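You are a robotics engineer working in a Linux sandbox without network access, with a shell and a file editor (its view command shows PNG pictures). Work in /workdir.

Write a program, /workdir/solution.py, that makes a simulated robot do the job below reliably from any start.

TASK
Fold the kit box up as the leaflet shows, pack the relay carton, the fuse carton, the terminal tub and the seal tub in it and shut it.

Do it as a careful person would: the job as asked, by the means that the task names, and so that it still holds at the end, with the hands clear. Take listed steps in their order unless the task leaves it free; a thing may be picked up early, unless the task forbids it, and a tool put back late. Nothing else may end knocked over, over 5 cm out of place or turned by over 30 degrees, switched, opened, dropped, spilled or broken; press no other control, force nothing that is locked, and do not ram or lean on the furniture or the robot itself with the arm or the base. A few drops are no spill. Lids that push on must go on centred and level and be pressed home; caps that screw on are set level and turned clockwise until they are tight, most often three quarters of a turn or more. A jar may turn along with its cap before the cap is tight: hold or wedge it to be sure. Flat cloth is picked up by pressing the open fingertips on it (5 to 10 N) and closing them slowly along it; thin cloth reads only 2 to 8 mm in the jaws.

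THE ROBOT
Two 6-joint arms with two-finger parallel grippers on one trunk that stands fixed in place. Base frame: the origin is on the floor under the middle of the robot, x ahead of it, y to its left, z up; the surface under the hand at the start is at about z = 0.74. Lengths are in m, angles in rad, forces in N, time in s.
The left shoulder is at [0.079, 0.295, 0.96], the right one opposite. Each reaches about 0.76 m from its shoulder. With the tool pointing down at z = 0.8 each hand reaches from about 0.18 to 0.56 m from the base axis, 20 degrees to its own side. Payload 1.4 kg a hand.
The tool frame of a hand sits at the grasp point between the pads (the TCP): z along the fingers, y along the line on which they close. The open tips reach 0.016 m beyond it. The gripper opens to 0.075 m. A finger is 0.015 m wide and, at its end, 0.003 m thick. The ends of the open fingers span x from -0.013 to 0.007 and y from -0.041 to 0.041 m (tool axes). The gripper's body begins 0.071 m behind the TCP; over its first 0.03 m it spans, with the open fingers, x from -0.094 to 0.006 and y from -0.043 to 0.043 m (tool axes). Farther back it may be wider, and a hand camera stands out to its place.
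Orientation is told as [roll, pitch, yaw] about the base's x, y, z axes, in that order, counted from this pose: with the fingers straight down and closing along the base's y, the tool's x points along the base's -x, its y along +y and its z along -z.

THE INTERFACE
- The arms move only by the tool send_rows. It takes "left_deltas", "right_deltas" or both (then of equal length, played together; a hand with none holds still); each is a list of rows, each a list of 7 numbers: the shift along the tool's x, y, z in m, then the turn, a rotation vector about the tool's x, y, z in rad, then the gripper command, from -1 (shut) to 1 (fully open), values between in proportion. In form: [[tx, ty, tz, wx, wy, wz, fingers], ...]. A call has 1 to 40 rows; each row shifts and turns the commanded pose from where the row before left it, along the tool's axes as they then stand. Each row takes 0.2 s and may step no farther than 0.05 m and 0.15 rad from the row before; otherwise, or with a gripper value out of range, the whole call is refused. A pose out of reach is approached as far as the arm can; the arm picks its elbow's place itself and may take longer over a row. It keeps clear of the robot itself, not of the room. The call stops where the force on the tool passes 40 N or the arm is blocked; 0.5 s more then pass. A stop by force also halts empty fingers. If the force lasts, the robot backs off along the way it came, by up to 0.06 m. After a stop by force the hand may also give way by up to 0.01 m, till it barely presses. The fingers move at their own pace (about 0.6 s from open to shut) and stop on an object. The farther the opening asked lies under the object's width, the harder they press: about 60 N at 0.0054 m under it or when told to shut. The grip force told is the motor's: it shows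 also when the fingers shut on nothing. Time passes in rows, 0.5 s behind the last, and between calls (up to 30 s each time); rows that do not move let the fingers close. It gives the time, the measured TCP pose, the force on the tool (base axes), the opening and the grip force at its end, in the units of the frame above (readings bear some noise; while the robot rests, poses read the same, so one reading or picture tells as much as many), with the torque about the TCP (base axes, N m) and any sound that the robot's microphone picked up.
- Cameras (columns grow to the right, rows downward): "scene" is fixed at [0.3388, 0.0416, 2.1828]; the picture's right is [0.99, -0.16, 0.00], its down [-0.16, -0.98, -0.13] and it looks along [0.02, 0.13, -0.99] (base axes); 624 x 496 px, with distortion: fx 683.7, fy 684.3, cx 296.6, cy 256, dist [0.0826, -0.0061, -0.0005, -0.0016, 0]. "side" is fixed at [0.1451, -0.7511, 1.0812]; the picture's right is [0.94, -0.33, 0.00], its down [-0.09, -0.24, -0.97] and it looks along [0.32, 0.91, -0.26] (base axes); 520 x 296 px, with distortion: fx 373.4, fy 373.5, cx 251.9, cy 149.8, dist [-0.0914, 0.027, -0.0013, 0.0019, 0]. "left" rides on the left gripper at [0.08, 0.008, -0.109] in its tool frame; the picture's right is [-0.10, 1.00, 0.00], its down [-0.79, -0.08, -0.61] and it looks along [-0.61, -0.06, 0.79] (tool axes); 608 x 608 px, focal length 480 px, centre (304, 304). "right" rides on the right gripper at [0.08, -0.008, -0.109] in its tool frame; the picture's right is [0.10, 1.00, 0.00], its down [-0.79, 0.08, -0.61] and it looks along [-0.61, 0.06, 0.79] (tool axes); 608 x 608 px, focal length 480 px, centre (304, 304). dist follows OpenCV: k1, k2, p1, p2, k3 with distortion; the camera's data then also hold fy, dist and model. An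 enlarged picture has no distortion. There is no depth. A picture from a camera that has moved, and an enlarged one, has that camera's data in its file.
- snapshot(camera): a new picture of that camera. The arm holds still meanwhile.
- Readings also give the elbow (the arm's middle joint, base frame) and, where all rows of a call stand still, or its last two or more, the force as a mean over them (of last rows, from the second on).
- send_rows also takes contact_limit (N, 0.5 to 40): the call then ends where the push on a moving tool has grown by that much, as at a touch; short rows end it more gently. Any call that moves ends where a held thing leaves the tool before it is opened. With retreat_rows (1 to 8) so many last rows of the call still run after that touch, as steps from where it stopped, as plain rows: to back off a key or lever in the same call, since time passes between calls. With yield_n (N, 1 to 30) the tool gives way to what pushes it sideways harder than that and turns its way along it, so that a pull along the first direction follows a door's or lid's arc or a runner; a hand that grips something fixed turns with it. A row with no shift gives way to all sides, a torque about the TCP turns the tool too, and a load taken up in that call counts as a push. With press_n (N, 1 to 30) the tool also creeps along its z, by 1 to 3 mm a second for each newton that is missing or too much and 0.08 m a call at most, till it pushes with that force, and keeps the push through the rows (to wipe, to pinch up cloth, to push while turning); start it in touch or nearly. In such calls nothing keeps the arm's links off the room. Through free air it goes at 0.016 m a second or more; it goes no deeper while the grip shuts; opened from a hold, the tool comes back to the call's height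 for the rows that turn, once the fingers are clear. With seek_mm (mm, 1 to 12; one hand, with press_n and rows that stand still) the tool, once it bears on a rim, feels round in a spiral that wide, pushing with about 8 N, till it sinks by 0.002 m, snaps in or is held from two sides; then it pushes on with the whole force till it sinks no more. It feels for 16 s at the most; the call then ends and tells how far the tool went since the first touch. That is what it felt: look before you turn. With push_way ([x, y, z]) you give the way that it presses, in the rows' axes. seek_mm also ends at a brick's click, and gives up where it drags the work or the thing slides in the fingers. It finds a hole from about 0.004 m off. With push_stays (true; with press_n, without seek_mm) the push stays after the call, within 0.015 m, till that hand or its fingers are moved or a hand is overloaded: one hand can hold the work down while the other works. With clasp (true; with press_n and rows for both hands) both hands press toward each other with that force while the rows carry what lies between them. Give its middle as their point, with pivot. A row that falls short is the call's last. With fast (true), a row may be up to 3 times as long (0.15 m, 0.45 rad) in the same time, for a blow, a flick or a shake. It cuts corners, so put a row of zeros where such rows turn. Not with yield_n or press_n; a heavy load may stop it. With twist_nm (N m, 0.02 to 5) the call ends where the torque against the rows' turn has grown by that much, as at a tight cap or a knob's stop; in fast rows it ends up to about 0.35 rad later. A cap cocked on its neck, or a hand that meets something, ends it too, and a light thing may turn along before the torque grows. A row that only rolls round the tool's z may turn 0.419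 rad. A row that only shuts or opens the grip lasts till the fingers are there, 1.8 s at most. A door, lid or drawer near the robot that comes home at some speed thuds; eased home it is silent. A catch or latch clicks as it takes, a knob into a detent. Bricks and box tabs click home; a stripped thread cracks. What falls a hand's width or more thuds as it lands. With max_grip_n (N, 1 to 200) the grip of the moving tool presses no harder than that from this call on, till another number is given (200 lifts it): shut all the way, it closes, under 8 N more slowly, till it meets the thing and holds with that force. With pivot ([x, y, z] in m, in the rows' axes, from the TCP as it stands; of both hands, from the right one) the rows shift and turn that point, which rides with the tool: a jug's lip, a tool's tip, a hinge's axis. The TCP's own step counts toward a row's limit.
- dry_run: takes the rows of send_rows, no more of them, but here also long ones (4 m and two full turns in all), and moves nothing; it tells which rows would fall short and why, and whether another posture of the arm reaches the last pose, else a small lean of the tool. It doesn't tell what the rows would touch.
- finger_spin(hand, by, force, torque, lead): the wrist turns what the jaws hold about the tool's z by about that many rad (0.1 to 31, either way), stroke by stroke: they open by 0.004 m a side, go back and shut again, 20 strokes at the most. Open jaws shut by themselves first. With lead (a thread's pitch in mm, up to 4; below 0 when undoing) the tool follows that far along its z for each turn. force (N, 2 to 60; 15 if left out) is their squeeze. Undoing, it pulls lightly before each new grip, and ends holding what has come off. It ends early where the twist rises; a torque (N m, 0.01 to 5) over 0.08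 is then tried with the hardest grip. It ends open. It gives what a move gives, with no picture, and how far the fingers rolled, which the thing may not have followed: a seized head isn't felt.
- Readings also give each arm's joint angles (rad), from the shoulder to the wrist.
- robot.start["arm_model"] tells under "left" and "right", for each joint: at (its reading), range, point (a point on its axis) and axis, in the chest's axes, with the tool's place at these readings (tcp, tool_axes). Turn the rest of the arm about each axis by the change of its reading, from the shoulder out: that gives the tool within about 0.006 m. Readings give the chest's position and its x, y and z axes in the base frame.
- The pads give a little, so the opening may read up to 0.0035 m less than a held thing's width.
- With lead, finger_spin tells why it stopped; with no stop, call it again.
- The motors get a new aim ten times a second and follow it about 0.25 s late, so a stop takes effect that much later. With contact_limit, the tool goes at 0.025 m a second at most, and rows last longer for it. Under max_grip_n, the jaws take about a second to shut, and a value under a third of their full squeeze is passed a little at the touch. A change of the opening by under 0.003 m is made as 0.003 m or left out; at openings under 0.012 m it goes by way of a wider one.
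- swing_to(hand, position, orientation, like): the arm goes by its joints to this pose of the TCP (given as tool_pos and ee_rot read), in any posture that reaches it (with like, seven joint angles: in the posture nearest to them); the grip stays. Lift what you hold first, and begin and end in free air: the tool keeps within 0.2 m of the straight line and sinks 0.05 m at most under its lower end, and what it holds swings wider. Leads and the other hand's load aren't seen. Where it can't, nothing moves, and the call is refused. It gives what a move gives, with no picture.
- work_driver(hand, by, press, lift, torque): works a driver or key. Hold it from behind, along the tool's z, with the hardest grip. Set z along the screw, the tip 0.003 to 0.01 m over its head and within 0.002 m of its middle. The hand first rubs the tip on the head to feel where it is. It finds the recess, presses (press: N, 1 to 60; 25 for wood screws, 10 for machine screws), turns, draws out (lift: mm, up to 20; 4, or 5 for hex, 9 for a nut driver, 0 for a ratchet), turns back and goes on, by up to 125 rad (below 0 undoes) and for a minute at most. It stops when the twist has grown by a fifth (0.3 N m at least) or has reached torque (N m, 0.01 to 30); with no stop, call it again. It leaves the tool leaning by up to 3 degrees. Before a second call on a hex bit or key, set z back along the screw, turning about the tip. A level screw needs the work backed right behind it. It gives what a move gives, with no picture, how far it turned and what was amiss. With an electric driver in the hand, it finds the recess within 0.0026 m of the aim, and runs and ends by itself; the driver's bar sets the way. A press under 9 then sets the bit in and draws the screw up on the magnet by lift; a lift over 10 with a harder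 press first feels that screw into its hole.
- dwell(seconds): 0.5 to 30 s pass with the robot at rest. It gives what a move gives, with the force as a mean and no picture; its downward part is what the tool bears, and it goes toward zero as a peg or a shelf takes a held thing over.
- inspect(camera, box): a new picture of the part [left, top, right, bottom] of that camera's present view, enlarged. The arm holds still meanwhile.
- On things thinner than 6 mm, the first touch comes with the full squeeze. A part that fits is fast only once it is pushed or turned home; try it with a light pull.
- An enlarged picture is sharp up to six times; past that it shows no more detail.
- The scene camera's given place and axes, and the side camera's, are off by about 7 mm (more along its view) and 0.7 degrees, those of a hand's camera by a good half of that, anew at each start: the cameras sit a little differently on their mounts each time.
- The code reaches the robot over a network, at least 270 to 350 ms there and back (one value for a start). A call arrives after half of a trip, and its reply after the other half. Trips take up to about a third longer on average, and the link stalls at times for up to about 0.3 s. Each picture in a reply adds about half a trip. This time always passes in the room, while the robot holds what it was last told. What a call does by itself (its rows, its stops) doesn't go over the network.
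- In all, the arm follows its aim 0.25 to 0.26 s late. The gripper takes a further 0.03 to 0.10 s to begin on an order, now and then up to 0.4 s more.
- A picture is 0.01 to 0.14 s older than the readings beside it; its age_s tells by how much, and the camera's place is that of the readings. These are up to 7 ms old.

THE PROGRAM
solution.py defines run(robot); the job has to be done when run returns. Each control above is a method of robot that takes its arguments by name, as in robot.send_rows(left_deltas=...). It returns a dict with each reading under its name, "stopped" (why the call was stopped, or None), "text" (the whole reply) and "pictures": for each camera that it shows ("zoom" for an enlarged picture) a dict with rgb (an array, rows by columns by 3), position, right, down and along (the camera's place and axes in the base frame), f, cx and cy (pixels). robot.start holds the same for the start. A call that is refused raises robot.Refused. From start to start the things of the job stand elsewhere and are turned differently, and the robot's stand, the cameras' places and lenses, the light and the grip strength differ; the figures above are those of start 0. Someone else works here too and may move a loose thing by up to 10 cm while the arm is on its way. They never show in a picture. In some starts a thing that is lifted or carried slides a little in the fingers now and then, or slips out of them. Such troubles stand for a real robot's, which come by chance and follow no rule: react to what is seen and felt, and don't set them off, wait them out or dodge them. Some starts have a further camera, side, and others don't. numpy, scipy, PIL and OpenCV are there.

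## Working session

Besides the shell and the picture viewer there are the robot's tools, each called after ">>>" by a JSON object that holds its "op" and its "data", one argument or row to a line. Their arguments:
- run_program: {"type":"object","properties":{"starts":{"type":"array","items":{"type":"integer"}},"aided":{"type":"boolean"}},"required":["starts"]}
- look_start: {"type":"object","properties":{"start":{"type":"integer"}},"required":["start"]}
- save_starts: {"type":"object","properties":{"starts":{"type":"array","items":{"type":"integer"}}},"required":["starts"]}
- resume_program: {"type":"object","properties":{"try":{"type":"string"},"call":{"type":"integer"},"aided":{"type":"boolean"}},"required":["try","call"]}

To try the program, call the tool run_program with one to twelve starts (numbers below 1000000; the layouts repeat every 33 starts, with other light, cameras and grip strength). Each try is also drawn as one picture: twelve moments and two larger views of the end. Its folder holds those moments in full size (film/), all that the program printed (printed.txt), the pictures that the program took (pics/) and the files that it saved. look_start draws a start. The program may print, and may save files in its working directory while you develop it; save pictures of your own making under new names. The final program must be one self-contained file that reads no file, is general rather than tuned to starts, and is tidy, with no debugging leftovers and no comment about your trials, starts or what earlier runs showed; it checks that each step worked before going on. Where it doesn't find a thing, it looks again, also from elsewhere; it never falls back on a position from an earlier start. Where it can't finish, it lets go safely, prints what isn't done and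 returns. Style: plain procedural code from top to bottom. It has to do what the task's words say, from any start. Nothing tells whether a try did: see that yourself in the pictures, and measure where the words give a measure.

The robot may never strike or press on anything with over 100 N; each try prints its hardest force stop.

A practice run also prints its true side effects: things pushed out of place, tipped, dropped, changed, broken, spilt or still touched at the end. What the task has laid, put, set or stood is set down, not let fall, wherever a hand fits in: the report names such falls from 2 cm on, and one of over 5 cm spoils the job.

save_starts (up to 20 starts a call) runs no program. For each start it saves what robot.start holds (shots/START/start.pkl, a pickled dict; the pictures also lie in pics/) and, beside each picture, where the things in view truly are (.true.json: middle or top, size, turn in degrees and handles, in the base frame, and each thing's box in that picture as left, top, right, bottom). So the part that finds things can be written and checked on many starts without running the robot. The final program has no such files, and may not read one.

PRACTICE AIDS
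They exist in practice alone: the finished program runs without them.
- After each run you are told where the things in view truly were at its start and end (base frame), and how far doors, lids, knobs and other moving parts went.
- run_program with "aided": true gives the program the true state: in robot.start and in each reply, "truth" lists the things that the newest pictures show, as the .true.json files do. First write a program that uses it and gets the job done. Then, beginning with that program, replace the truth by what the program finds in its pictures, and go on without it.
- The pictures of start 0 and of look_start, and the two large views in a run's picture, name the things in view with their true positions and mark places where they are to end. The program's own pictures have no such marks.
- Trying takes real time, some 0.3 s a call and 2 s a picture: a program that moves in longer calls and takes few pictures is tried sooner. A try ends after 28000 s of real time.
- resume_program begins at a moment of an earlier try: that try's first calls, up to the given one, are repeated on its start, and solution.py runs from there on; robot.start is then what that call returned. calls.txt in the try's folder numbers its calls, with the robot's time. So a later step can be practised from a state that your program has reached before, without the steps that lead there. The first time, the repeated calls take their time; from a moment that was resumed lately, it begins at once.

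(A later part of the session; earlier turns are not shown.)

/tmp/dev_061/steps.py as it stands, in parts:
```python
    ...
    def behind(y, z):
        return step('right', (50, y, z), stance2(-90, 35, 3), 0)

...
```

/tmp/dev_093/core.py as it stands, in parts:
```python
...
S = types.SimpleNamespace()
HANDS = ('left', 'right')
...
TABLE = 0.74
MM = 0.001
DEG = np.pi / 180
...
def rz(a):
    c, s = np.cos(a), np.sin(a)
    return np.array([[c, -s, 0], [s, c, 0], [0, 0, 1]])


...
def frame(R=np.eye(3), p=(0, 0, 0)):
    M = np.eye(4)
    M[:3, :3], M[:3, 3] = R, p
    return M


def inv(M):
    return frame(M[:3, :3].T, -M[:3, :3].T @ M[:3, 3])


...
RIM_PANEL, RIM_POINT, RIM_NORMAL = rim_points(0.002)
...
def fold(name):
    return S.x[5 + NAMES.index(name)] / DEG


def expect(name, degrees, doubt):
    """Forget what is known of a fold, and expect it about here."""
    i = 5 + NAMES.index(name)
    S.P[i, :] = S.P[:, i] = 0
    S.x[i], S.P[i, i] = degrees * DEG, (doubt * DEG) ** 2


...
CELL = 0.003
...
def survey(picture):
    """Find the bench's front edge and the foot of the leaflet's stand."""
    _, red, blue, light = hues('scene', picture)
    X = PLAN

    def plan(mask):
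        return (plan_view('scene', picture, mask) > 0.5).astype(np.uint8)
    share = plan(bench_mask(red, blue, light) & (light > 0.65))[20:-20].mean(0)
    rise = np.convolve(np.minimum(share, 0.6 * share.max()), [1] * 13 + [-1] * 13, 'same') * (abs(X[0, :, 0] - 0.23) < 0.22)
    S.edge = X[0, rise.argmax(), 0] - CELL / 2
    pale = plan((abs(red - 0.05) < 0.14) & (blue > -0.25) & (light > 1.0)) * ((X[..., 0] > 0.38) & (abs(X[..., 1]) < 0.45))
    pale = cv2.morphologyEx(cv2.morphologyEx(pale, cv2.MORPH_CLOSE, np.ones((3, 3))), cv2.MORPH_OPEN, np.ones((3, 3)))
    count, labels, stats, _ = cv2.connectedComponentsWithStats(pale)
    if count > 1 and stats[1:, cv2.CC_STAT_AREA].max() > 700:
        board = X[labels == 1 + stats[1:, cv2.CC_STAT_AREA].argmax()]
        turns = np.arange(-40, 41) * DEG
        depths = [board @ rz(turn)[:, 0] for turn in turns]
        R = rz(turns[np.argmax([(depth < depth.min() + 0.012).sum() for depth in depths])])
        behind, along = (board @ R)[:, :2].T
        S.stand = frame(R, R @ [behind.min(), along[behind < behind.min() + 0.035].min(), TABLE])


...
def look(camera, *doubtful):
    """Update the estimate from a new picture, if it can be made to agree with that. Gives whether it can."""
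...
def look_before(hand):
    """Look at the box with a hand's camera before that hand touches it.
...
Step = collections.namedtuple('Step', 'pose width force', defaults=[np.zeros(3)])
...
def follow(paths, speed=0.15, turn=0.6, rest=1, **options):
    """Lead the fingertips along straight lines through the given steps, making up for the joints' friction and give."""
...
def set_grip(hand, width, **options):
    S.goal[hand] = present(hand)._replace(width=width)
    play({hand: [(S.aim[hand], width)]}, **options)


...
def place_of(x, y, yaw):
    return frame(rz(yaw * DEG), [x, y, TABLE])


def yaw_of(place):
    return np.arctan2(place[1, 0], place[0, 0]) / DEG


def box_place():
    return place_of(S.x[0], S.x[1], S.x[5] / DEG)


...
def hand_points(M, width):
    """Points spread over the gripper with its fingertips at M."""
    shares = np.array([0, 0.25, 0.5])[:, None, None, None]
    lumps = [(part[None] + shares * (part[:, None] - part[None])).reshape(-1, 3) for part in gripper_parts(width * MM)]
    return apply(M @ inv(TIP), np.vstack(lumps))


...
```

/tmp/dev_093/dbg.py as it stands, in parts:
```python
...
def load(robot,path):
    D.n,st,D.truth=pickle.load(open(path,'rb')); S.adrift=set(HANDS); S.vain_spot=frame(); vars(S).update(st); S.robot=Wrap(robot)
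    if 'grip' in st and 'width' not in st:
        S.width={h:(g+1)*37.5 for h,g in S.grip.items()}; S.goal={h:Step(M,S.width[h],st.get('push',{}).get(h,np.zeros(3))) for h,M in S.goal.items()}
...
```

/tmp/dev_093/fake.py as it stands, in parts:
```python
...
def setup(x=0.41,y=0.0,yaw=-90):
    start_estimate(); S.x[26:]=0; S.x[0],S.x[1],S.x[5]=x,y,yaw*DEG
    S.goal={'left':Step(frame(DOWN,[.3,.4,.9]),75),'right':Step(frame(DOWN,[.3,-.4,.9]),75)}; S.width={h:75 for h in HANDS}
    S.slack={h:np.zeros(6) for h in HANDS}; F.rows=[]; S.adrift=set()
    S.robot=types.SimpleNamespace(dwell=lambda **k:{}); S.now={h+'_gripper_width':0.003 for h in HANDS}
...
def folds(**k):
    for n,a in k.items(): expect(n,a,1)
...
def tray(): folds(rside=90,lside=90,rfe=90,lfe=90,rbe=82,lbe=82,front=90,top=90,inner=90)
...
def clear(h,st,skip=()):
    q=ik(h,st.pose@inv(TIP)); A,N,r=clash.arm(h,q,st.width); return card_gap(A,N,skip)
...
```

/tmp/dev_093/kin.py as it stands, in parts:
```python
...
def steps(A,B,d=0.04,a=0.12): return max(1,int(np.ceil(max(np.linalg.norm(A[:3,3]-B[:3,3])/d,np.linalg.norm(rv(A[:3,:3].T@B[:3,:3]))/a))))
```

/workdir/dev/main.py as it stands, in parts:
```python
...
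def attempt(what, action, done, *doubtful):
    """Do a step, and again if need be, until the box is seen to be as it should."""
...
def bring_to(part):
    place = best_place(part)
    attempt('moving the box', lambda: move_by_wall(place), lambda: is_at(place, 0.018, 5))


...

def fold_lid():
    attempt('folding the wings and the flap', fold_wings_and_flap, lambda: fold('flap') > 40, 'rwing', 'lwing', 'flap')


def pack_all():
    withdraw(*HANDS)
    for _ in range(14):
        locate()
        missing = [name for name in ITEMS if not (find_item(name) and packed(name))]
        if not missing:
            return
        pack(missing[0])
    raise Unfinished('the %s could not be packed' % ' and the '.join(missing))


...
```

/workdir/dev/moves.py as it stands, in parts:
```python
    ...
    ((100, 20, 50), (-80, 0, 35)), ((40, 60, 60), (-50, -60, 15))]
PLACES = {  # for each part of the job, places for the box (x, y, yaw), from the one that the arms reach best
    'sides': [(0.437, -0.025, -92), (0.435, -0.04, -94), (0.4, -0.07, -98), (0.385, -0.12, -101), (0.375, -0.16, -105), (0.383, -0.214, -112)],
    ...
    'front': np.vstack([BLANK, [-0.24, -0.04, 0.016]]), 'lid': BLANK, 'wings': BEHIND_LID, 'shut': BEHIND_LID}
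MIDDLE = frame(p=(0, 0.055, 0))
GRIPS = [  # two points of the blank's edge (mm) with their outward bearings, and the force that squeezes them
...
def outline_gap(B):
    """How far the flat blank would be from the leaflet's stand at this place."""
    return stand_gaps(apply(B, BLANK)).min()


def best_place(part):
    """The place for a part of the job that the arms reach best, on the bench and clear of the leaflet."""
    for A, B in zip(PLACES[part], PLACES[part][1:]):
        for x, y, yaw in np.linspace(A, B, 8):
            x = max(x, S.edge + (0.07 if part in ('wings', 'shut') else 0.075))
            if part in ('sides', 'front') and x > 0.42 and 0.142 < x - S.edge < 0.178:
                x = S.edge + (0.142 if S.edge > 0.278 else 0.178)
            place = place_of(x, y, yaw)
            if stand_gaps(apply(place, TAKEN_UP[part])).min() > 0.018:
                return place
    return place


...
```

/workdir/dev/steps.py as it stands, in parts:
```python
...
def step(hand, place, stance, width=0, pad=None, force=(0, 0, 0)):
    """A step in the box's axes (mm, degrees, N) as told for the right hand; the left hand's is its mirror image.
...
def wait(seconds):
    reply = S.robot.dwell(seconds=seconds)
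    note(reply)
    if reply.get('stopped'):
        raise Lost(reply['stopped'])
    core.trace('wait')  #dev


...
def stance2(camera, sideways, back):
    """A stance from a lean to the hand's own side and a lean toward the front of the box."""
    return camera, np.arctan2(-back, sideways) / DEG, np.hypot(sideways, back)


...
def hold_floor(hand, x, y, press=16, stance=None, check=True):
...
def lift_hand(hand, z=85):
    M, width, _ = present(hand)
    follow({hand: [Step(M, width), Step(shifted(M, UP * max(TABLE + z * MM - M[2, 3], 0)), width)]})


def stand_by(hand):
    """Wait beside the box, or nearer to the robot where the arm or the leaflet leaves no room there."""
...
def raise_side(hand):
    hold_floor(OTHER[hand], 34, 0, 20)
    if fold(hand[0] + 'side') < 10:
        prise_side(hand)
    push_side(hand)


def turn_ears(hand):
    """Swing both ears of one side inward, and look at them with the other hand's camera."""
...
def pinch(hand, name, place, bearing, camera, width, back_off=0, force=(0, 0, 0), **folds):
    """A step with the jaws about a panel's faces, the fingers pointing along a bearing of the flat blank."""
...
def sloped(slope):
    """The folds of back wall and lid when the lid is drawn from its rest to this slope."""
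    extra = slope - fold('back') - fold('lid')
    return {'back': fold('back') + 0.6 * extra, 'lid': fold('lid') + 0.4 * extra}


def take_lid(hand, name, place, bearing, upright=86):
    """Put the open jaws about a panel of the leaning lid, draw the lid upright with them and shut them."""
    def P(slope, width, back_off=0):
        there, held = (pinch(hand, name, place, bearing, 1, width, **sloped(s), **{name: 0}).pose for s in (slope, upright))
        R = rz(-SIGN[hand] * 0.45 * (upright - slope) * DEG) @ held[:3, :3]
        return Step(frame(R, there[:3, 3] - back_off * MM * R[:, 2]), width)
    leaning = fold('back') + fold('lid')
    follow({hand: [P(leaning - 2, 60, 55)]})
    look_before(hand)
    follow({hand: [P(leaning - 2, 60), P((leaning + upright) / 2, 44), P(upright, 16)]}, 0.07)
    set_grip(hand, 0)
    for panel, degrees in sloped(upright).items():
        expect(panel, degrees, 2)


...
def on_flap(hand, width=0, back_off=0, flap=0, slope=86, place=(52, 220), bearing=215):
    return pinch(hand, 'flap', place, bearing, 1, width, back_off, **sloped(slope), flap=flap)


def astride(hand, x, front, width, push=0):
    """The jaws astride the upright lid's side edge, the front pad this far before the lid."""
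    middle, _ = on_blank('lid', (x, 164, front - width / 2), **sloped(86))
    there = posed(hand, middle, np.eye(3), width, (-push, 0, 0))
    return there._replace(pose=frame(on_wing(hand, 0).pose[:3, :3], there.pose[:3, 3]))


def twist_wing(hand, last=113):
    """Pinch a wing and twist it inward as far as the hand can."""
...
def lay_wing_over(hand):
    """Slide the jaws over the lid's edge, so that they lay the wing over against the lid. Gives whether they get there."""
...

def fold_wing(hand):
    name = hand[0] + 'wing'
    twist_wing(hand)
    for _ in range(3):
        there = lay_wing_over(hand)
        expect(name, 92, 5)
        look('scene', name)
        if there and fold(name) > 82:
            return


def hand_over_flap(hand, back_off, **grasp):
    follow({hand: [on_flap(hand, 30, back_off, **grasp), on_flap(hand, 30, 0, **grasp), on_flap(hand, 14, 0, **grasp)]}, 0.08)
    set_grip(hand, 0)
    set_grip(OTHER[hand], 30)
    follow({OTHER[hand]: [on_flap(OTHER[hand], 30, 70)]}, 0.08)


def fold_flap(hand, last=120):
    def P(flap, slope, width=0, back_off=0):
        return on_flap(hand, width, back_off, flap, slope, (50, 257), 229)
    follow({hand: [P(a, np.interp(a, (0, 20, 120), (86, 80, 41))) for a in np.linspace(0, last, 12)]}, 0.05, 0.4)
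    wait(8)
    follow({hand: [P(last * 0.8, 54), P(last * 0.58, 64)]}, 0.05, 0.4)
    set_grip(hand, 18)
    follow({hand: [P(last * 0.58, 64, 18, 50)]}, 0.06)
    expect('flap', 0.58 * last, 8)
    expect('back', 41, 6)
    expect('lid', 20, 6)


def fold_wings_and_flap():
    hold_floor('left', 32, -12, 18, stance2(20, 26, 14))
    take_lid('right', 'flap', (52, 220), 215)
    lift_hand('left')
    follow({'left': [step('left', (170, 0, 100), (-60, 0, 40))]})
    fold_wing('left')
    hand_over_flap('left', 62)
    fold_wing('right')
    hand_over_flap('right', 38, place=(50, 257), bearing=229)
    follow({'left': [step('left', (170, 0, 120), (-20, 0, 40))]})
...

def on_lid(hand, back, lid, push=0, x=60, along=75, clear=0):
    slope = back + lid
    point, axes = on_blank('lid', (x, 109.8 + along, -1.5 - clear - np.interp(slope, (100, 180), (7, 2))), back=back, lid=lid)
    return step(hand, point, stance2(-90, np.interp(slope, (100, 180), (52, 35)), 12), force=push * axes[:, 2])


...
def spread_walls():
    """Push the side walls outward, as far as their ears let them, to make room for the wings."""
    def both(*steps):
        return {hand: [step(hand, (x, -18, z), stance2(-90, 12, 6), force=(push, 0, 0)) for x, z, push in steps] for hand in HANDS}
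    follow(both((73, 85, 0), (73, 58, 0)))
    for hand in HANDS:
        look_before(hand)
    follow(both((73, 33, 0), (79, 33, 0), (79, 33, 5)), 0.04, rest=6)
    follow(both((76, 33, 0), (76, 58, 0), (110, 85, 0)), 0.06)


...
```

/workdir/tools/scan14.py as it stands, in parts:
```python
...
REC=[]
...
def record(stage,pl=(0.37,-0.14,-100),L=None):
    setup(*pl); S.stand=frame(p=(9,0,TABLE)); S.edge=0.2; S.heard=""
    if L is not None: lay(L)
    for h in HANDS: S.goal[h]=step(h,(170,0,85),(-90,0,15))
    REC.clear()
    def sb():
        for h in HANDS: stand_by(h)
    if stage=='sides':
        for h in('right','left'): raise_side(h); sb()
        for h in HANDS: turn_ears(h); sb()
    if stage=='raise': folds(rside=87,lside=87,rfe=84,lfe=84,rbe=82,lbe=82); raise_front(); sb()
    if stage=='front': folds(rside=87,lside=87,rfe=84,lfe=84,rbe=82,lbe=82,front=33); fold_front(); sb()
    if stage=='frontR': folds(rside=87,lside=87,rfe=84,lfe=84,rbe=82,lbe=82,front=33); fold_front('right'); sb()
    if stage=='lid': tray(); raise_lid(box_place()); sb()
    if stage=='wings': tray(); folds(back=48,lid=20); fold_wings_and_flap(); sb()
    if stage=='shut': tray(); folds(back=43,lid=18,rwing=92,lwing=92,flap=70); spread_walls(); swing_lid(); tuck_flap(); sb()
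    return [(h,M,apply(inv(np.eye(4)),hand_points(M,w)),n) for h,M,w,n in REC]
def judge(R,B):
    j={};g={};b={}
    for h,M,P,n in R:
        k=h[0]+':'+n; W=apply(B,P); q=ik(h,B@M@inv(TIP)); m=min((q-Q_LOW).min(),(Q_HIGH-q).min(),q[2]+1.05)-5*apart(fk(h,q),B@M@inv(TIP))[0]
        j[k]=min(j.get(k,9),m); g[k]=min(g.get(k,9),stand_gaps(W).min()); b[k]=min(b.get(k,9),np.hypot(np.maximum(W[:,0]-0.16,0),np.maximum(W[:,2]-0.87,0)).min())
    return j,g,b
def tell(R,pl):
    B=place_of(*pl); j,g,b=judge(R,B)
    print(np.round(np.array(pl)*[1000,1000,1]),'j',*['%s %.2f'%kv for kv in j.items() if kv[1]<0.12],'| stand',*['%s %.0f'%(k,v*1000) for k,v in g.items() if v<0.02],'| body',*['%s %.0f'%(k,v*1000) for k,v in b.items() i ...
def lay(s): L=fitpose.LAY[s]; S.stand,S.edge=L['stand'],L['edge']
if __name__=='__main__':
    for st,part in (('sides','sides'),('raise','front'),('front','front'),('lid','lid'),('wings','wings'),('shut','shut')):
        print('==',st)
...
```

View /workdir/view/a.jpg

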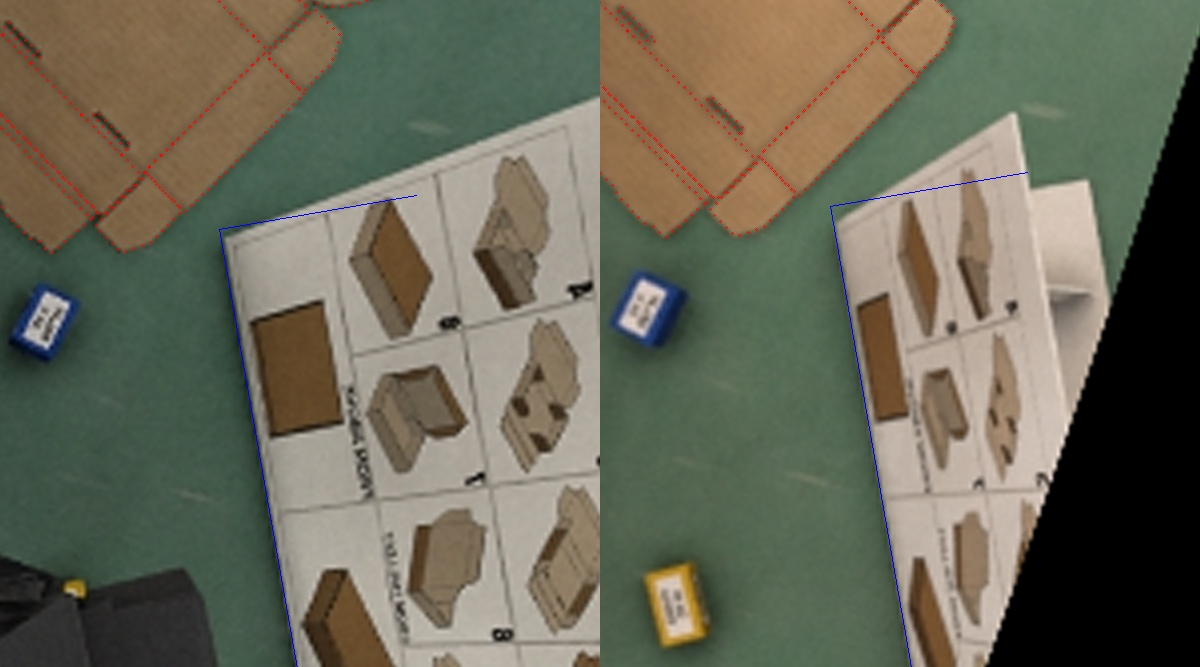

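```bash
cd /workdir; cat > /tmp/sv2.py <<'E'
import sys; sys.path.insert(0,'/workdir/dev'); sys.path.insert(0,'/workdir/tools')
from core import *
import core, pickle, json, glob, fitpose
np.set_printoptions(precision=0,suppress=True,linewidth=200)
print({s:L['things'].get('leaflet') for s,L in list(fitpose.LAY.items())[13:15]})
for d in sorted(glob.glob('/workdir/runs/09[035]_start*')):
    r=int(d.split('start')[1])
    try: vars(S).update(pickle.load(open(d+'/ck_look_round.pkl','rb'))[1])
    except FileNotFoundError: continue
    fs=[f for f in sorted(glob.glob(d+'/pics/*_scene.png')) if int(f.split('/')[-1][:3])<60]
    p=dict(S.scene); p['rgb']=cv2.imread(fs[2] if len(fs)<4 else fs[3])[:,:,::-1].copy(); survey(p)
    T=fitpose.LAY[r%33]['things']; L=T.get('leaflet'); b=T['kit box']
    if not L: continue
    # into the box-relative true frame
    Bt=place_of(*b['centre'][:2],b['yaw']); st=Bt@inv(box_place())@S.stand
    Lf=place_of(*L['centre'][:2],L['yaw']+90)
    e=inv(Lf)@st
    print(r,r%33,e[:2,3]*1000,round(yaw_of(e)),L.get('size'))
E
python /tmp/sv2.py
```

```text
{13: None, 14: None}
```

```bash
cd /workdir; grep -l leaflet shots/*/pics/*.true.json | wc -l; python - <<'E'
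import json,glob
n=0
for f in glob.glob('/workdir/shots/*/pics/*.true.json'):
    for t in json.load(open(f))['things']:
        if 'leaf' in t['name'] and n<8: print(f,t); n+=1
E
grep -rh "leaflet middle" runs/*/printed.txt | head -2 | cut -c1-200; python - <<'E'
import pickle,glob
d=pickle.load(open('/workdir/runs/095_start146/ck_look_round.pkl','rb')); print(d[2].get('leaflet'))
for r in sorted(glob.glob('/workdir/runs/09[35]_start*/ck_look_round.pkl')):
    d=pickle.load(open(r,'rb')); L=d[2].get('leaflet'); print(r.split('/')[3], L and {k:L[k] for k in L if k not in('name','box')})
E
```

```text
0Traceback (most recent call last):
  File "<stdin>", line 2, in <module>
ModuleNotFoundError: No module named 'core'
```

```bash
cd /workdir; python - <<'E'
import sys; sys.path.insert(0,'/workdir/dev')
import pickle,glob,core
for r in sorted(glob.glob('/workdir/runs/09[35]_start*/ck_look_round.pkl')):
    d=pickle.load(open(r,'rb')); L=d[2].get('leaflet'); print(r.split('/')[3], L and {k:L[k] for k in L if k not in('name','box')})
E
```

```text
093_start133 None
093_start136 None
093_start137 None
093_start141 None
093_start143 None
093_start147 {'centre': [0.618, 0.258, 0.873], 'size': [0.42, 0.193, 0.265], 'yaw': -81.0, 'tilt': 0, 'foot_top_z': [0.74, 1.005]}
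093_start153 None
093_start154 None
093_start159 None
093_start160 None
093_start162 None
093_start164 None
095_start146 {'centre': [0.558, 0.169, 0.873], 'size': [0.42, 0.193, 0.265], 'yaw': -99.0, 'tilt': 0, 'foot_top_z': [0.74, 1.005]}
095_start179 None
095_start220 None
095_start225 None
095_start228 None
095_start235 None
095_start245 None
095_start278 None
```

```bash
cd /workdir; python - <<'E'
p='dev/core.py'; s=open(p).read()
old="""        S.stand = frame(R, R @ [behind.min(), along[behind < behind.min() + 0.035].min(), TABLE])
"""
new="""        near, far = (along[behind < behind.min() + depth].min() for depth in (0.025, 0.05))
        S.stand = frame(R, R @ [behind.min(), min(2 * near - far, near + 0.015) - CELL, TABLE])
"""
assert old in s; open(p,'w').write(s.replace(old,new))
E
cat > /tmp/sv2.py <<'E'
import sys; sys.path.insert(0,'/workdir/dev'); sys.path.insert(0,'/workdir/tools')
from core import *
import core, pickle, json, glob, fitpose
np.set_printoptions(precision=0,suppress=True,linewidth=200)
LF={14:(0.558,0.169,-99),15:(0.618,0.258,-81)}
for d in sorted(glob.glob('/workdir/runs/09[35]_start*')):
    r=int(d.split('start')[1])
    try: vars(S).update(pickle.load(open(d+'/ck_look_round.pkl','rb'))[1])
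    except FileNotFoundError: continue
    fs=[f for f in sorted(glob.glob(d+'/pics/*_scene.png')) if int(f.split('/')[-1][:3])<45]
    old=S.stand.copy()
    p=dict(S.scene); p['rgb']=cv2.imread(fs[-1])[:,:,::-1].copy(); survey(p)
    T=fitpose.LAY[r%33]['things']; b=T['kit box']
    Bt=place_of(*b['centre'][:2],b['yaw']); st=Bt@inv(box_place())@S.stand
    print(r,r%33,fs[-1][-13:],(inv(old)@S.stand)[:2,3]*1000,'true frame',st[:2,3]*1000,round(yaw_of(st)),'LAY',fitpose.LAY[r%33]['stand'][:2,3]*1000,end=' ')
    if r%33 in LF:
        x,y,a=LF[r%33]; print('err',(inv(place_of(x,y,a+90)@frame(p=(-0.0965,-0.21,0)))@st)[:2,3]*1000,end='')
    print()
E
python /tmp/sv2.py
```

```text
133 1 041_scene.png [ 0. -2.] true frame [569.  28.] -14 LAY [582.  26.] 
136 4 041_scene.png [-0. -1.] true frame [558.  29.] -9 LAY [566.  30.] 
137 5 041_scene.png [ 0. 10.] true frame [649.  -2.] 1 LAY [653.  -5.] 
141 9 041_scene.png [ 0. -3.] true frame [609.  20.] -1 LAY [614.  12.] 
143 11 041_scene.png [ 0. 10.] true frame [583.  37.] -8 LAY [576.  51.] 
147 15 041_scene.png [ 0. -3.] true frame [558.  32.] 9 LAY [555.  45.] err [ 2. -4.]
153 21 041_scene.png [ 0. -2.] true frame [560.   5.] -12 LAY [576.   2.] 
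154 22 036_scene.png [0. 3.] true frame [606. -48.] 17 LAY [617. -39.] 
159 27 036_scene.png [ 0. -2.] true frame [627. -44.] 8 LAY [653. -50.] 
160 28 041_scene.png [-0. -3.] true frame [600.  -2.] 6 LAY [597.   3.] 
162 30 041_scene.png [ 0. -1.] true frame [550.  36.] 3 LAY [540.  43.] 
164 32 037_scene.png [-0.  8.] true frame [701. -64.] 15 LAY [700. -42.] 
146 14 036_scene.png [0. 4.] true frame [428. -28.] -10 LAY [427.  -3.] err [-1. -5.]
179 14 037_scene.png [-0.  4.] true frame [430. -21.] -10 LAY [427.  -3.] err [-0.  2.]
220 22 042_scene.png [-0. -3.] true frame [608. -47.] 17 LAY [617. -39.] 
225 27 036_scene.png [0. 9.] true frame [630. -41.] 9 LAY [653. -50.] 
228 30 041_scene.png [ 0. -2.] true frame [549.  35.] 3 LAY [540.  43.] 
235 4 041_scene.png [ 0. -3.] true frame [555.  26.] -10 LAY [566.  30.] 
245 14 036_scene.png [ 0. -3.] true frame [426. -29.] -10 LAY [427.  -3.] err [-3. -6.]
278 14 036_scene.png [ 0. 10.] true frame [426. -27.] -10 LAY [427.  -3.] err [-3. -5.]
```

```bash
cd /workdir; python - <<'E'
import sys; sys.path.insert(0,'/workdir/dev')
from core import *
import pickle
L=pickle.load(open('view/layouts.pkl','rb'))
for s,(x,y,a) in {14:(427,-27,-9.6),27:(628,-43,8.5),22:(607,-47,17),21:(560,5,-12),1:(569,28,-14),4:(557,28,-9.5),30:(549,35,3),32:(701,-64,15),11:(583,37,-8),15:(558,32,9),9:(609,20,-1)}.items(): L[s]['stand']=place_of(x/1000,y/1000,a)
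pickle.dump(L,open('view/layouts.pkl','wb'))
E
cat > /tmp/g14.py <<'E'
import sys; sys.path.insert(0,'/workdir/dev'); sys.path.insert(0,'/workdir/tools')
from scan14 import *
import itertools
st=sys.argv[1]; xs,ys,yaws=[eval(a) for a in sys.argv[2:5]]
out=[]
for x,y,yaw in itertools.product(xs,ys,yaws):
    pl=(x/1000,y/1000,yaw); setup(*pl); lay(14); B=place_of(*pl)
    if st in('sides','raise','front') and outline_gap(B)<0.008: continue
    R=record(st,pl,14); j,g,b=judge(R,B)
    for d in (j,g,b): 
        for k in [k for k in d if 'stand_by' in k]: del d[k]
    sc=min(min(j.values())/0.1,min(g.values())/0.015,min(b.values())/0.012)
    out.append((sc,pl,R))
out.sort(key=lambda o:-o[0])
for sc,pl,R in out[:int(sys.argv[5])]: print('%.2f'%sc,end=' '); tell(R,pl)
E
(time python /tmp/g14.py sides "range(350,431,20)" "range(-270,-189,20)" "range(-124,-99,6)" 8) > /tmp/o1 2>&1 & (time python /tmp/g14.py front "range(390,451,15)" "range(-240,-159,20)" "range(-112,-87,6)" 6; python /tmp/g14.py raise "range(390,451,15)" "range(-240,-159,20)" "range(-112,-87,6)" 6) > /tmp/o2 2>&1; wait; cat /tmp/o1 /tmp/o2
```

```text
0.00 [ 350. -230. -118.] j r:turn_ear 0.11 | stand l:push_side 19 | body r:push_side 7 r:turn_ear 0 | blank 85
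0.00 [ 350. -210. -124.] j l:turn_ear 0.06 r:turn_ear 0.08 | stand l:push_side 6 | body r:prise_side 20 r:push_side 0 r:turn_ear 0 | blank 64
0.00 [ 350. -210. -118.] j r:turn_ear 0.11 | stand l:push_side 1 | body r:push_side 7 r:turn_ear 0 | blank 68
0.00 [ 350. -210. -112.] j | stand l:push_side 0 | body l:turn_ear 13 r:turn_ear 0 | blank 69
0.00 [ 350. -190. -124.] j l:turn_ear 0.02 r:turn_ear 0.10 | stand l:prise_side 15 l:push_side 0 l:turn_ear 7 | body r:prise_side 20 r:push_side 0 r:turn_ear 0 | blank 48
0.00 [ 350. -190. -118.] j r:turn_ear 0.11 | stand l:prise_side 14 l:push_side 0 l:turn_ear 8 | body r:push_side 7 r:turn_ear 0 | blank 50
0.00 [ 350. -190. -112.] j | stand l:prise_side 10 l:push_side 0 l:turn_ear 9 | body l:turn_ear 16 r:turn_ear 0 | blank 50
0.00 [ 350. -190. -106.] j r:turn_ear 0.06 | stand l:prise_side 18 l:push_side 9 l:turn_ear 0 | body l:turn_ear 1 r:turn_ear 0 | blank 49

real	0m31.904s
user	0m29.539s
sys	0m1.915s
3.13 [ 450. -200.  -88.] j | stand | body | blank 11
2.42 [ 450. -180.  -94.] j | stand | body | blank 11
2.22 [ 450. -200.  -94.] j | stand | body | blank 31
2.02 [ 435. -220.  -88.] j | stand | body | blank 33
2.02 [ 435. -200.  -88.] j | stand | body | blank 14
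2.00 [ 435. -220.  -94.] j | stand | body | blank 53

real	0m5.233s
user	0m4.783s
sys	0m0.150s
2.30 [ 390. -220. -106.] j | stand | body | blank 66
2.29 [ 390. -240. -106.] j | stand | body | blank 86
2.28 [ 435. -240.  -94.] j | stand | body | blank 73
2.26 [ 450. -240.  -88.] j | stand | body | blank 51
2.24 [ 450. -220.  -88.] j | stand | body | blank 31
2.19 [ 390. -160. -106.] j | stand | body | blank 9
```

```bash
cd /workdir; cat > /tmp/g14b.py <<'E'
import sys; sys.path.insert(0,'/workdir/dev'); sys.path.insert(0,'/workdir/tools')
from scan14 import *
import scan14, itertools
def rec2(pl):
    setup(*pl); lay(14); out={}
    for h in HANDS: S.goal[h]=step(h,(170,0,85),(-90,0,15))
    for name,f in (('rs',lambda:raise_side('right')),('ls',lambda:raise_side('left')),('le',lambda:turn_ears('left')),('re',lambda:turn_ears('right'))):
        for h in HANDS: stand_by(h)
        REC.clear(); f(); out[name]=[(h,M,hand_points(M,w),n) for h,M,w,n in REC if n!='stand_by']
    return out
xs,ys,yaws=[eval(a) for a in sys.argv[1:4]]
out={k:[] for k in('rs','ls','le','re','walls','ears','all')}
for x,y,yaw in itertools.product(xs,ys,yaws):
    pl=(x/1000,y/1000,yaw); setup(*pl); lay(14); B=place_of(*pl)
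    if outline_gap(B)<0.012: continue
    RR=rec2(pl); sc={}
    for k,R in RR.items():
        j,g,b=judge(R,B); sc[k]=min(min(j.values())/0.1,min(g.values())/0.015,min(b.values())/0.012); out[k].append((sc[k],pl,R))
    for k,ks in (('walls',('rs','ls')),('ears',('le','re')),('all',tuple(RR))): out[k].append((min(sc[q] for q in ks),pl,sum((RR[q] for q in ks),[])))
for k,o in out.items():
    o.sort(key=lambda o:-o[0]); print('==',k)
    for sc,pl,R in o[:int(sys.argv[4])]: print('%.2f'%sc,end=' '); tell(R,pl)
E
time python /tmp/g14b.py "range(330,441,15)" "range(-270,-149,15)" "range(-124,-87,6)" 5
```

```text
Still running in the background as job /tmp/bash_jobs.1000/f5e27c5b6168 (pid 7854).
```

```bash
cd /workdir; cat /tmp/bash_jobs.1000/f5e27c5b6168/stdout /tmp/bash_jobs.1000/f5e27c5b6168/stderr; ls /tmp/bash_jobs.1000/f5e27c5b6168; ps aux | grep g14b | head; free -m
```

```text
pid
stderr
stdout
waiter
agent     7918  1.5  0.0   4320   360 ?        S    09:40   0:00 grep g14b
               total        used        free      shared  buff/cache   available
Mem:            3984        3899          84          13          43          84
Swap:              0           0           0
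```

```bash
cd /workdir; kill -9 7857; sleep 2; free -m; cat > /tmp/g14b.py <<'E'
import sys; sys.path.insert(0,'/workdir/dev'); sys.path.insert(0,'/workdir/tools')
from scan14 import *
import scan14, itertools
def rec2(pl):
    setup(*pl); lay(14); out={}
    for h in HANDS: S.goal[h]=step(h,(170,0,85),(-90,0,15))
    for name,f in (('rs',lambda:raise_side('right')),('ls',lambda:raise_side('left')),('le',lambda:turn_ears('left')),('re',lambda:turn_ears('right'))):
        for h in HANDS: stand_by(h)
        REC.clear(); f(); out[name]=[(h,M,hand_points(M,w),n) for h,M,w,n in REC if n!='stand_by']
    return out
def txt(j,g,b): return ' '.join(['j',*['%s %.2f'%kv for kv in j.items() if kv[1]<0.12],'| stand',*['%s %.0f'%(k,v*1000) for k,v in g.items() if v<0.02],'| body',*['%s %.0f'%(k,v*1000) for k,v in b.items() if v<0.02]])
xs,ys,yaws=[eval(a) for a in sys.argv[1:4]]
out={k:[] for k in('rs','ls','le','re','walls','ears','all')}
for x,y,yaw in itertools.product(xs,ys,yaws):
    pl=(x/1000,y/1000,yaw); setup(*pl); lay(14); B=place_of(*pl); og=outline_gap(B)
    if og<0.012: continue
    RR=rec2(pl); sc={}; T={}
    for k,R in RR.items():
        j,g,b=judge(R,B); sc[k]=min(min(j.values())/0.1,min(g.values())/0.015,min(b.values())/0.012); T[k]=txt(j,g,b); out[k].append((sc[k],(x,y,yaw),T[k],og))
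    for k,ks in (('walls',('rs','ls')),('ears',('le','re')),('all',tuple(RR))): out[k].append((min(sc[q] for q in ks),(x,y,yaw),' // '.join(T[q] for q in ks),og))
for k,o in out.items():
    o.sort(key=lambda o:-o[0]); print('==',k)
    for sc,pl,t,og in o[:int(sys.argv[4])]: print('%.2f'%sc,pl,t,'blank %.0f'%(og*1000))
E
time timeout 500 python /tmp/g14b.py "range(330,441,15)" "range(-270,-149,15)" "range(-124,-87,6)" 5
```

```text
               total        used        free      shared  buff/cache   available
Mem:            3984         244        3837          13          54        3740
Swap:              0           0           0
== rs
5.57 (360, -240, -100) j | stand | body blank 92
5.54 (375, -240, -94) j | stand | body blank 83
5.40 (375, -240, -88) j | stand | body blank 63
5.31 (360, -255, -94) j | stand | body blank 100
5.31 (360, -240, -94) j | stand | body blank 85
== ls
3.04 (375, -210, -88) j | stand | body blank 34
3.04 (375, -195, -88) j | stand | body blank 19
2.89 (360, -195, -94) j | stand | body blank 41
2.77 (360, -210, -94) j | stand | body blank 56
2.68 (360, -225, -94) j | stand | body blank 70
== le
2.01 (345, -225, -118) j | stand | body blank 83
1.86 (360, -225, -112) j | stand | body blank 79
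1.85 (345, -210, -118) j | stand | body blank 70
1.43 (375, -240, -106) j | stand | body blank 90
1.26 (375, -225, -106) j | stand l:turn_ear 19 | body blank 75
== re
2.15 (405, -195, -112) j | stand | body blank 35
1.59 (405, -180, -112) j | stand | body blank 21
1.51 (405, -195, -118) j | stand | body blank 29
1.47 (420, -195, -112) j | stand | body blank 29
1.35 (390, -165, -106) j | stand | body r:turn_ear 17 blank 14
== walls
3.04 (375, -210, -88) j | stand | body // j | stand | body blank 34
2.91 (375, -195, -88) j | stand | body // j | stand | body blank 19
2.89 (360, -195, -94) j | stand | body // j | stand | body blank 41
2.77 (360, -210, -94) j | stand | body // j | stand | body blank 56
2.68 (360, -225, -94) j | stand | body // j | stand | body blank 70
== ears
0.31 (390, -210, -112) j | stand l:turn_ear 5 | body // j | stand | body r:turn_ear 15 blank 54
0.00 (375, -225, -112) j | stand l:turn_ear 18 | body // j r:turn_ear 0.04 | stand | body r:turn_ear 0 blank 73
0.00 (375, -195, -112) j | stand l:turn_ear 0 | body // j | stand | body r:turn_ear 0 blank 46
0.00 (375, -210, -112) j | stand l:turn_ear 9 | body // j | stand | body r:turn_ear 0 blank 60
0.00 (330, -240, -118) j | stand | body l:turn_ear 9 // j r:turn_ear 0.05 | stand | body r:turn_ear 0 blank 103
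== all
0.00 (375, -225, -112) j | stand | body // j | stand l:push_side 1 | body // j | stand l:turn_ear 18 | body // j r:turn_ear 0.04 | stand | body r:turn_ear 0 blank 73
0.00 (330, -240, -118) j | stand | body r:prise_side 10 r:push_side 0 // j | stand | body // j | stand | body l:turn_ear 9 // j r:turn_ear 0.05 | stand | body r:turn_ear 0 blank 103
0.00 (330, -225, -124) j | stand | body r:prise_side 3 r:push_side 0 // j | stand | body r:hold_floor 17 // j | stand | body r:hold_floor 17 r:turn_ears 17 // j r:turn_ear 0.01 | stand | body r:turn_ear 0 blank 87
0.00 (330, -225, -118) j | stand | body r:prise_side 10 r:push_side 0 // j | stand | body // j | stand | body l:turn_ear 9 // j r:turn_ear 0.04 | stand | body r:turn_ear 0 blank 90
0.00 (330, -225, -112) j | stand | body r:prise_side 19 r:push_side 2 // j | stand | body // j | stand | body l:turn_ear 0 // j r:turn_ear 0.02 | stand | body r:turn_ear 0 blank 90
real	1m4.663s
user	1m4.274s
sys	0m0.247s
```

```bash
cd /workdir; sed -i 's/out.append((sc,pl,R))/out.append((sc,pl))/; s/^for sc,pl,R in out.*/for sc,pl in out[:int(sys.argv[5])]: print("%.2f"%sc,end=" "); tell(record(st,pl,14),pl)/' /tmp/g14.py; (for s in lid shut; do echo == $s; timeout 280 python /tmp/g14.py $s "range(300,421,15)" "range(-200,-39,20)" "range(-106,-81,6)" 7; done) > /tmp/o1 2>&1 & (echo == wings; timeout 560 python /tmp/g14.py wings "range(290,391,10)" "range(-150,-29,15)" "range(-106,-75,6)" 12) > /tmp/o2 2>&1; wait; cat /tmp/o1 /tmp/o2
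```

```text
== lid
4.03 [330. -40. -88.] j | stand | body | blank 0
3.84 [330. -60. -88.] j | stand | body | blank 0
3.78 [ 330. -120.  -88.] j | stand | body | blank 0
3.78 [330. -40. -82.] j | stand | body | blank 0
3.78 [ 330. -100.  -82.] j | stand | body | blank 0
3.78 [330. -80. -82.] j | stand | body | blank 0
3.78 [330. -60. -82.] j | stand | body | blank 0
== shut
2.50 [ 375. -100.  -88.] j | stand | body | blank 0
2.48 [ 375. -120.  -88.] j | stand | body | blank 0
2.38 [ 375. -140.  -88.] j | stand | body | blank 0
2.24 [375. -80. -94.] j | stand | body | blank 0
2.04 [ 375. -100.  -94.] j | stand | body | blank 0
1.84 [ 375. -120.  -94.] j | stand | body | blank 0
1.79 [ 375. -160.  -88.] j | stand | body | blank 0
== wings
2.18 [330. -45. -88.] j | stand | body | blank 0
2.08 [320. -30. -88.] j | stand | body | blank 0
2.05 [320. -45. -88.] j | stand | body | blank 0
1.99 [340. -45. -88.] j | stand | body | blank 0
1.97 [330. -30. -88.] j | stand | body | blank 0
1.85 [340. -30. -88.] j | stand | body | blank 0
1.77 [320. -30. -94.] j | stand | body | blank 0
1.62 [330. -30. -94.] j | stand | body | blank 0
1.60 [320. -45. -94.] j | stand | body | blank 0
1.55 [350. -30. -88.] j | stand | body | blank 0
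1.51 [310. -45. -88.] j | stand | body l:twist_wing 18 | blank 0
1.51 [310. -30. -88.] j | stand | body l:twist_wing 18 | blank 0
```

```bash
cd /workdir; mkdir -p /tmp/dev_095 && cp dev/*.py /tmp/dev_095/; python - <<'E'
p='dev/steps.py'; s=open(p).read()
a=s.index('def take_lid'); b=s.index('def on_lid(')
new='''def on_flap(hand, width=0, back_off=0, slope=86, flap=0, grasp=((52, 220), 215)):
    return pinch(hand, 'flap', *grasp, 1, width, back_off, **sloped(slope), flap=flap)


def take_lid(grasp=((52, 220), 215), upright=86):
    """Hold the box down, put the open jaws about the top of the leaning lid, draw the lid upright with them and shut them."""
    def P(slope, width, back_off=0):
        there, held = (on_flap('right', slope=s, grasp=grasp).pose for s in (slope, upright))
        R = rz(-0.45 * (upright - slope) * DEG) @ held[:3, :3]
        return Step(frame(R, there[:3, 3] - back_off * MM * R[:, 2]), width)
    hold_floor('left', 34, -12, 18, stance2(20, 26, 14))
    leaning = fold('back') + fold('lid')
    follow({'right': [P(leaning - 2, 60, 55)]})
    look_before('right')
    follow({'right': [P(leaning - 2, 60), P((leaning + upright) / 2, 44), P(upright, 16)]}, 0.07)
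    set_grip('right', 0)
    for panel, degrees in sloped(upright).items():
        expect(panel, degrees, 2)


def on_wing(hand, wing, width=0, back_off=0):
    return pinch(hand, 'rwing', (100, 176), 204, 1, width, back_off, **sloped(86), rwing=wing)


'''
mid=s[s.index('def astride'):s.index('def fold_wing(hand)')]
tail='''def fold_wing(hand):
    name = hand[0] + 'wing'
    if fold(name) < 30:
        twist_wing(hand)
    for _ in range(3):
        there = lay_wing_over(hand)
        expect(name, 92, 5)
        look('scene', name)
        if there and fold(name) > 82:
            return


def fold_wings():
    """Each hand folds its wing while the other holds the lid upright."""
    take_lid()
    lift_hand('left')
    follow({'left': [step('left', (170, 0, 100), (-60, 0, 40))]})
    fold_wing('left')
    follow({'left': [on_flap('left', 30, 62), on_flap('left', 30), on_flap('left', 14)]}, 0.08)
    set_grip('left', 0)
    set_grip('right', 30)
    follow({'right': [on_flap('right', 30, 70)]}, 0.08)
    fold_wing('right')
    follow({'left': [on_flap('left', slope=74)]}, 0.06)
    set_grip('left', 30)
    follow({'left': [on_flap('left', 30, 70, 74)]}, 0.08)
    expect('back', 48, 5)
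    expect('lid', 20, 5)


def fold_flap(last=120, grasp=((50, 257), 229)):
    """Pinch the flap and turn it forward, while the lid leans back to spare the wrist."""
    def P(flap, slope, width=0, back_off=0):
        return on_flap('right', width, back_off, slope, flap, grasp)
    take_lid(grasp)
    follow({'right': [P(a, np.interp(a, (0, 20, 120), (86, 80, 41))) for a in np.linspace(0, last, 12)]}, 0.05, 0.4)
    wait(8)
    follow({'right': [P(last * 0.8, 54), P(last * 0.58, 64)]}, 0.05, 0.4)
    set_grip('right', 18)
    follow({'right': [P(last * 0.58, 64, 18, 50)]}, 0.06)
    expect('flap', 0.58 * last, 8)
    expect('back', 41, 6)
    expect('lid', 20, 6)


'''
s=s[:a]+new+mid+tail+s[b:]
open(p,'w').write(s)

p='dev/main.py'; s=open(p).read()
old=s[s.index('def fold_lid'):s.index('def pack_all')]
new='''def fold_lid():
    attempt('folding the wings', fold_wings, lambda: min(fold('rwing'), fold('lwing')) > 60, 'rwing', 'lwing')
    bring_to('shut')
    attempt('folding the flap', fold_flap, lambda: fold('flap') > 40, 'flap')


'''
s=s.replace(old,new)
old="""    for hand in HANDS:
        attempt('turning the %s ears in'"""
new="""    for hand in HANDS:
        bring_to(hand + ' ears')
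        attempt('turning the %s ears in'"""
assert old in s; s=s.replace(old,new)
open(p,'w').write(s)

p='dev/moves.py'; s=open(p).read()
old=s[s.index('PLACES = {'):s.index('MIDDLE = ')]
new='''ALONGSIDE = [(0.437, -0.025, -92), (0.435, -0.04, -94), (0.4, -0.07, -98), (0.385, -0.12, -101), (0.375, -0.16, -105)]
PLACES = {  # for each part of the job, places for the box (x, y, yaw), from the one that the arms reach best
    'sides': ALONGSIDE + [(0.368, -0.2, -94)],
    'left ears': ALONGSIDE + [(0.355, -0.222, -114)],
    'right ears': ALONGSIDE + [(0.405, -0.195, -112)],
    'front': [(0.437, -0.025, -92), (0.435, -0.04, -94), (0.435, -0.11, -95), (0.43, -0.16, -97), (0.435, -0.21, -93)],
    'lid': [(0.385, 0, -92), (0.37, -0.06, -95), (0.34, -0.12, -95), (0.32, -0.18, -95)],
    'wings': [(0.385, 0, -92), (0.37, -0.04, -95), (0.355, -0.05, -93), (0.328, -0.048, -88)],
    'shut': [(0.385, 0, -92), (0.37, -0.04, -95), (0.365, -0.1, -94), (0.365, -0.16, -93)],
}
BLANK = RIM_POINT[::5]
BESIDE_WALL = np.vstack([BLANK, [-0.17, 0.18, 0.085], [-0.23, 0.09, 0.06]])
TAKEN_UP = {  # points that the box and the hands reach on the leaflet's side
    'sides': BESIDE_WALL, 'left ears': BESIDE_WALL, 'right ears': BESIDE_WALL,
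    'front': np.vstack([BLANK, [-0.24, -0.04, 0.016]]), 'lid': BLANK,
    'wings': np.linspace((-0.34, 0.135, 0.05), (0.1, 0.135, 0.05), 20), 'shut': np.linspace((-0.085, 0.185, 0.1), (0.085, 0.185, 0.1), 9)}
'''
s=s.replace(old,new)
s=s.replace("if part in ('sides', 'front') and x > 0.42 and","if x > 0.42 and")
open(p,'w').write(s)
p='tools/scan14.py'; s=open(p).read()
s=s.replace("""        for h in HANDS: turn_ears(h); sb()
""","""    if stage=='le': folds(rside=87,lside=87); turn_ears('left'); sb()
    if stage=='re': folds(rside=87,lside=87); turn_ears('right'); sb()
""").replace("fold_wings_and_flap(); sb()","fold_wings(); sb()\n    if stage=='flap': tray(); folds(back=48,lid=20,rwing=92,lwing=92); fold_flap(); sb()")
s=s.replace("(('sides','sides'),","(('sides','sides'),('le','left ears'),('re','right ears'),").replace("('shut','shut')","('flap','shut'),('shut','shut')")
open(p,'w').write(s)
E
grep -n "BEHIND_LID" dev/*.py; python tools/scan14.py 14 22 27 4 30 21 0; python tools/plantest2.py 6 14
```

```text
== sides
14 [ 368. -200.  -94.] j | stand | body | blank 44
22 [ 381. -137. -103.] j | stand | body | blank 21
27 [ 382. -131. -102.] j | stand | body | blank 25
4 [ 382. -131. -102.] j | stand | body | blank 76
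30 [ 385. -120. -101.] j | stand | body | blank 64
21 [ 378. -149. -104.] j | stand | body | blank 77
0 [437. -25. -92.] j | stand | body | blank 48
== le
14 [ 355. -222. -114.] j | stand | body | blank 78
22 [ 381. -137. -103.] j | stand | body | blank 21
27 [ 382. -131. -102.] j | stand | body | blank 25
4 [ 382. -131. -102.] j | stand | body | blank 76
30 [ 385. -120. -101.] j | stand l:turn_ear 16 | body | blank 64
21 [ 378. -149. -104.] j | stand | body | blank 77
0 [437. -25. -92.] j | stand | body | blank 48
== re
14 [ 405. -195. -112.] j | stand | body | blank 35
22 [ 381. -137. -103.] j | stand | body r:turn_ear 9 | blank 21
27 [ 382. -131. -102.] j | stand | body r:turn_ear 11 | blank 25
4 [ 382. -131. -102.] j | stand | body r:turn_ear 11 | blank 76
30 [ 385. -120. -101.] j | stand | body r:turn_ear 15 | blank 64
21 [ 378. -149. -104.] j | stand | body r:turn_ear 6 | blank 77
0 [437. -25. -92.] j | stand | body | blank 48
== raise
14 [ 433. -189.  -95.] j | stand l:raise_front 19 | body | blank 24
22 [ 431. -167.  -96.] j | stand | body | blank 22
27 [ 430. -160.  -97.] j | stand | body | blank 24
4 [ 438. -110.  -95.] j | stand | body | blank 23
30 [ 435. -100.  -95.] j | stand | body | blank 19
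21 [ 433. -131.  -96.] j | stand | body | blank 22
0 [437. -25. -92.] j | stand | body | blank 48
== front
14 [ 433. -189.  -95.] j | stand | body | blank 24
22 [ 431. -167.  -96.] j | stand | body l:roll_front 20 | blank 22
27 [ 430. -160.  -97.] j | stand | body l:roll_front 19 | blank 24
4 [ 438. -110.  -95.] j | stand | body | blank 23
30 [ 435. -100.  -95.] j | stand | body | blank 19
21 [ 433. -131.  -96.] j | stand | body | blank 22
0 [437. -25. -92.] j | stand | body | blank 48
== lid
14 [ 323. -171.  -95.] j | stand | body | blank 26
22 [ 340. -120.  -95.] j | stand | body | blank 25
27 [ 349. -103.  -95.] j | stand | body | blank 19
4 [353. -94. -95.] j | stand | body | blank 22
30 [357. -86. -95.] j | stand | body | blank 21
21 [ 340. -120.  -95.] j | stand | body | blank 27
0 [385.   0. -92.] j | stand | body | blank 68
== wings
14 [328. -48. -88.] j | stand | body | blank 0
22 [355. -50. -93.] j l:fold_wings 0.10 l:stand_by 0.10 | stand | body | blank 0
27 [385.   0. -92.] j l:fold_wings -0.34 l:stand_by -0.34 | stand | body | blank 0
4 [385.   0. -92.] j l:fold_wings -0.34 l:stand_by -0.34 | stand | body | blank 0
30 [385.   0. -92.] j l:fold_wings -0.34 l:stand_by -0.34 | stand | body | blank 0
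21 [385.   0. -92.] j l:fold_wings -0.34 l:stand_by -0.34 | stand | body | blank 0
0 [385.   0. -92.] j l:fold_wings -0.34 l:stand_by -0.34 | stand | body | blank 68
== flap
14 [ 365. -143.  -93.] j | stand | body | blank 0
22 [385.   0. -92.] j | stand | body | blank 0
27 [385.   0. -92.] j | stand | body | blank 0
4 [385.   0. -92.] j | stand | body | blank 0
30 [385.   0. -92.] j | stand | body | blank 0
21 [385.   0. -92.] j | stand | body | blank 0
0 [385.   0. -92.] j | stand | body | blank 68
== shut
14 [ 365. -143.  -93.] j | stand | body | blank 0
22 [385.   0. -92.] j | stand | body | blank 0
27 [385.   0. -92.] j | stand | body | blank 0
4 [385.   0. -92.] j | stand | body | blank 0
30 [385.   0. -92.] j | stand | body | blank 0
21 [385.   0. -92.] j | stand | body | blank 0
0 [385.   0. -92.] j | stand | body | blank 68
14 STUCK (0.35 -0.18 -135) 0s
14 STUCK (0.36 -0.18 -135) 0s
14 STUCK (0.36 -0.18 -135) 0s
14 STUCK (0.35 -0.18 -135) 0s
14 STUCK (0.35 -0.18 -135) 0s
14 8/8sj0.39 2/2sj0.64 0s
```

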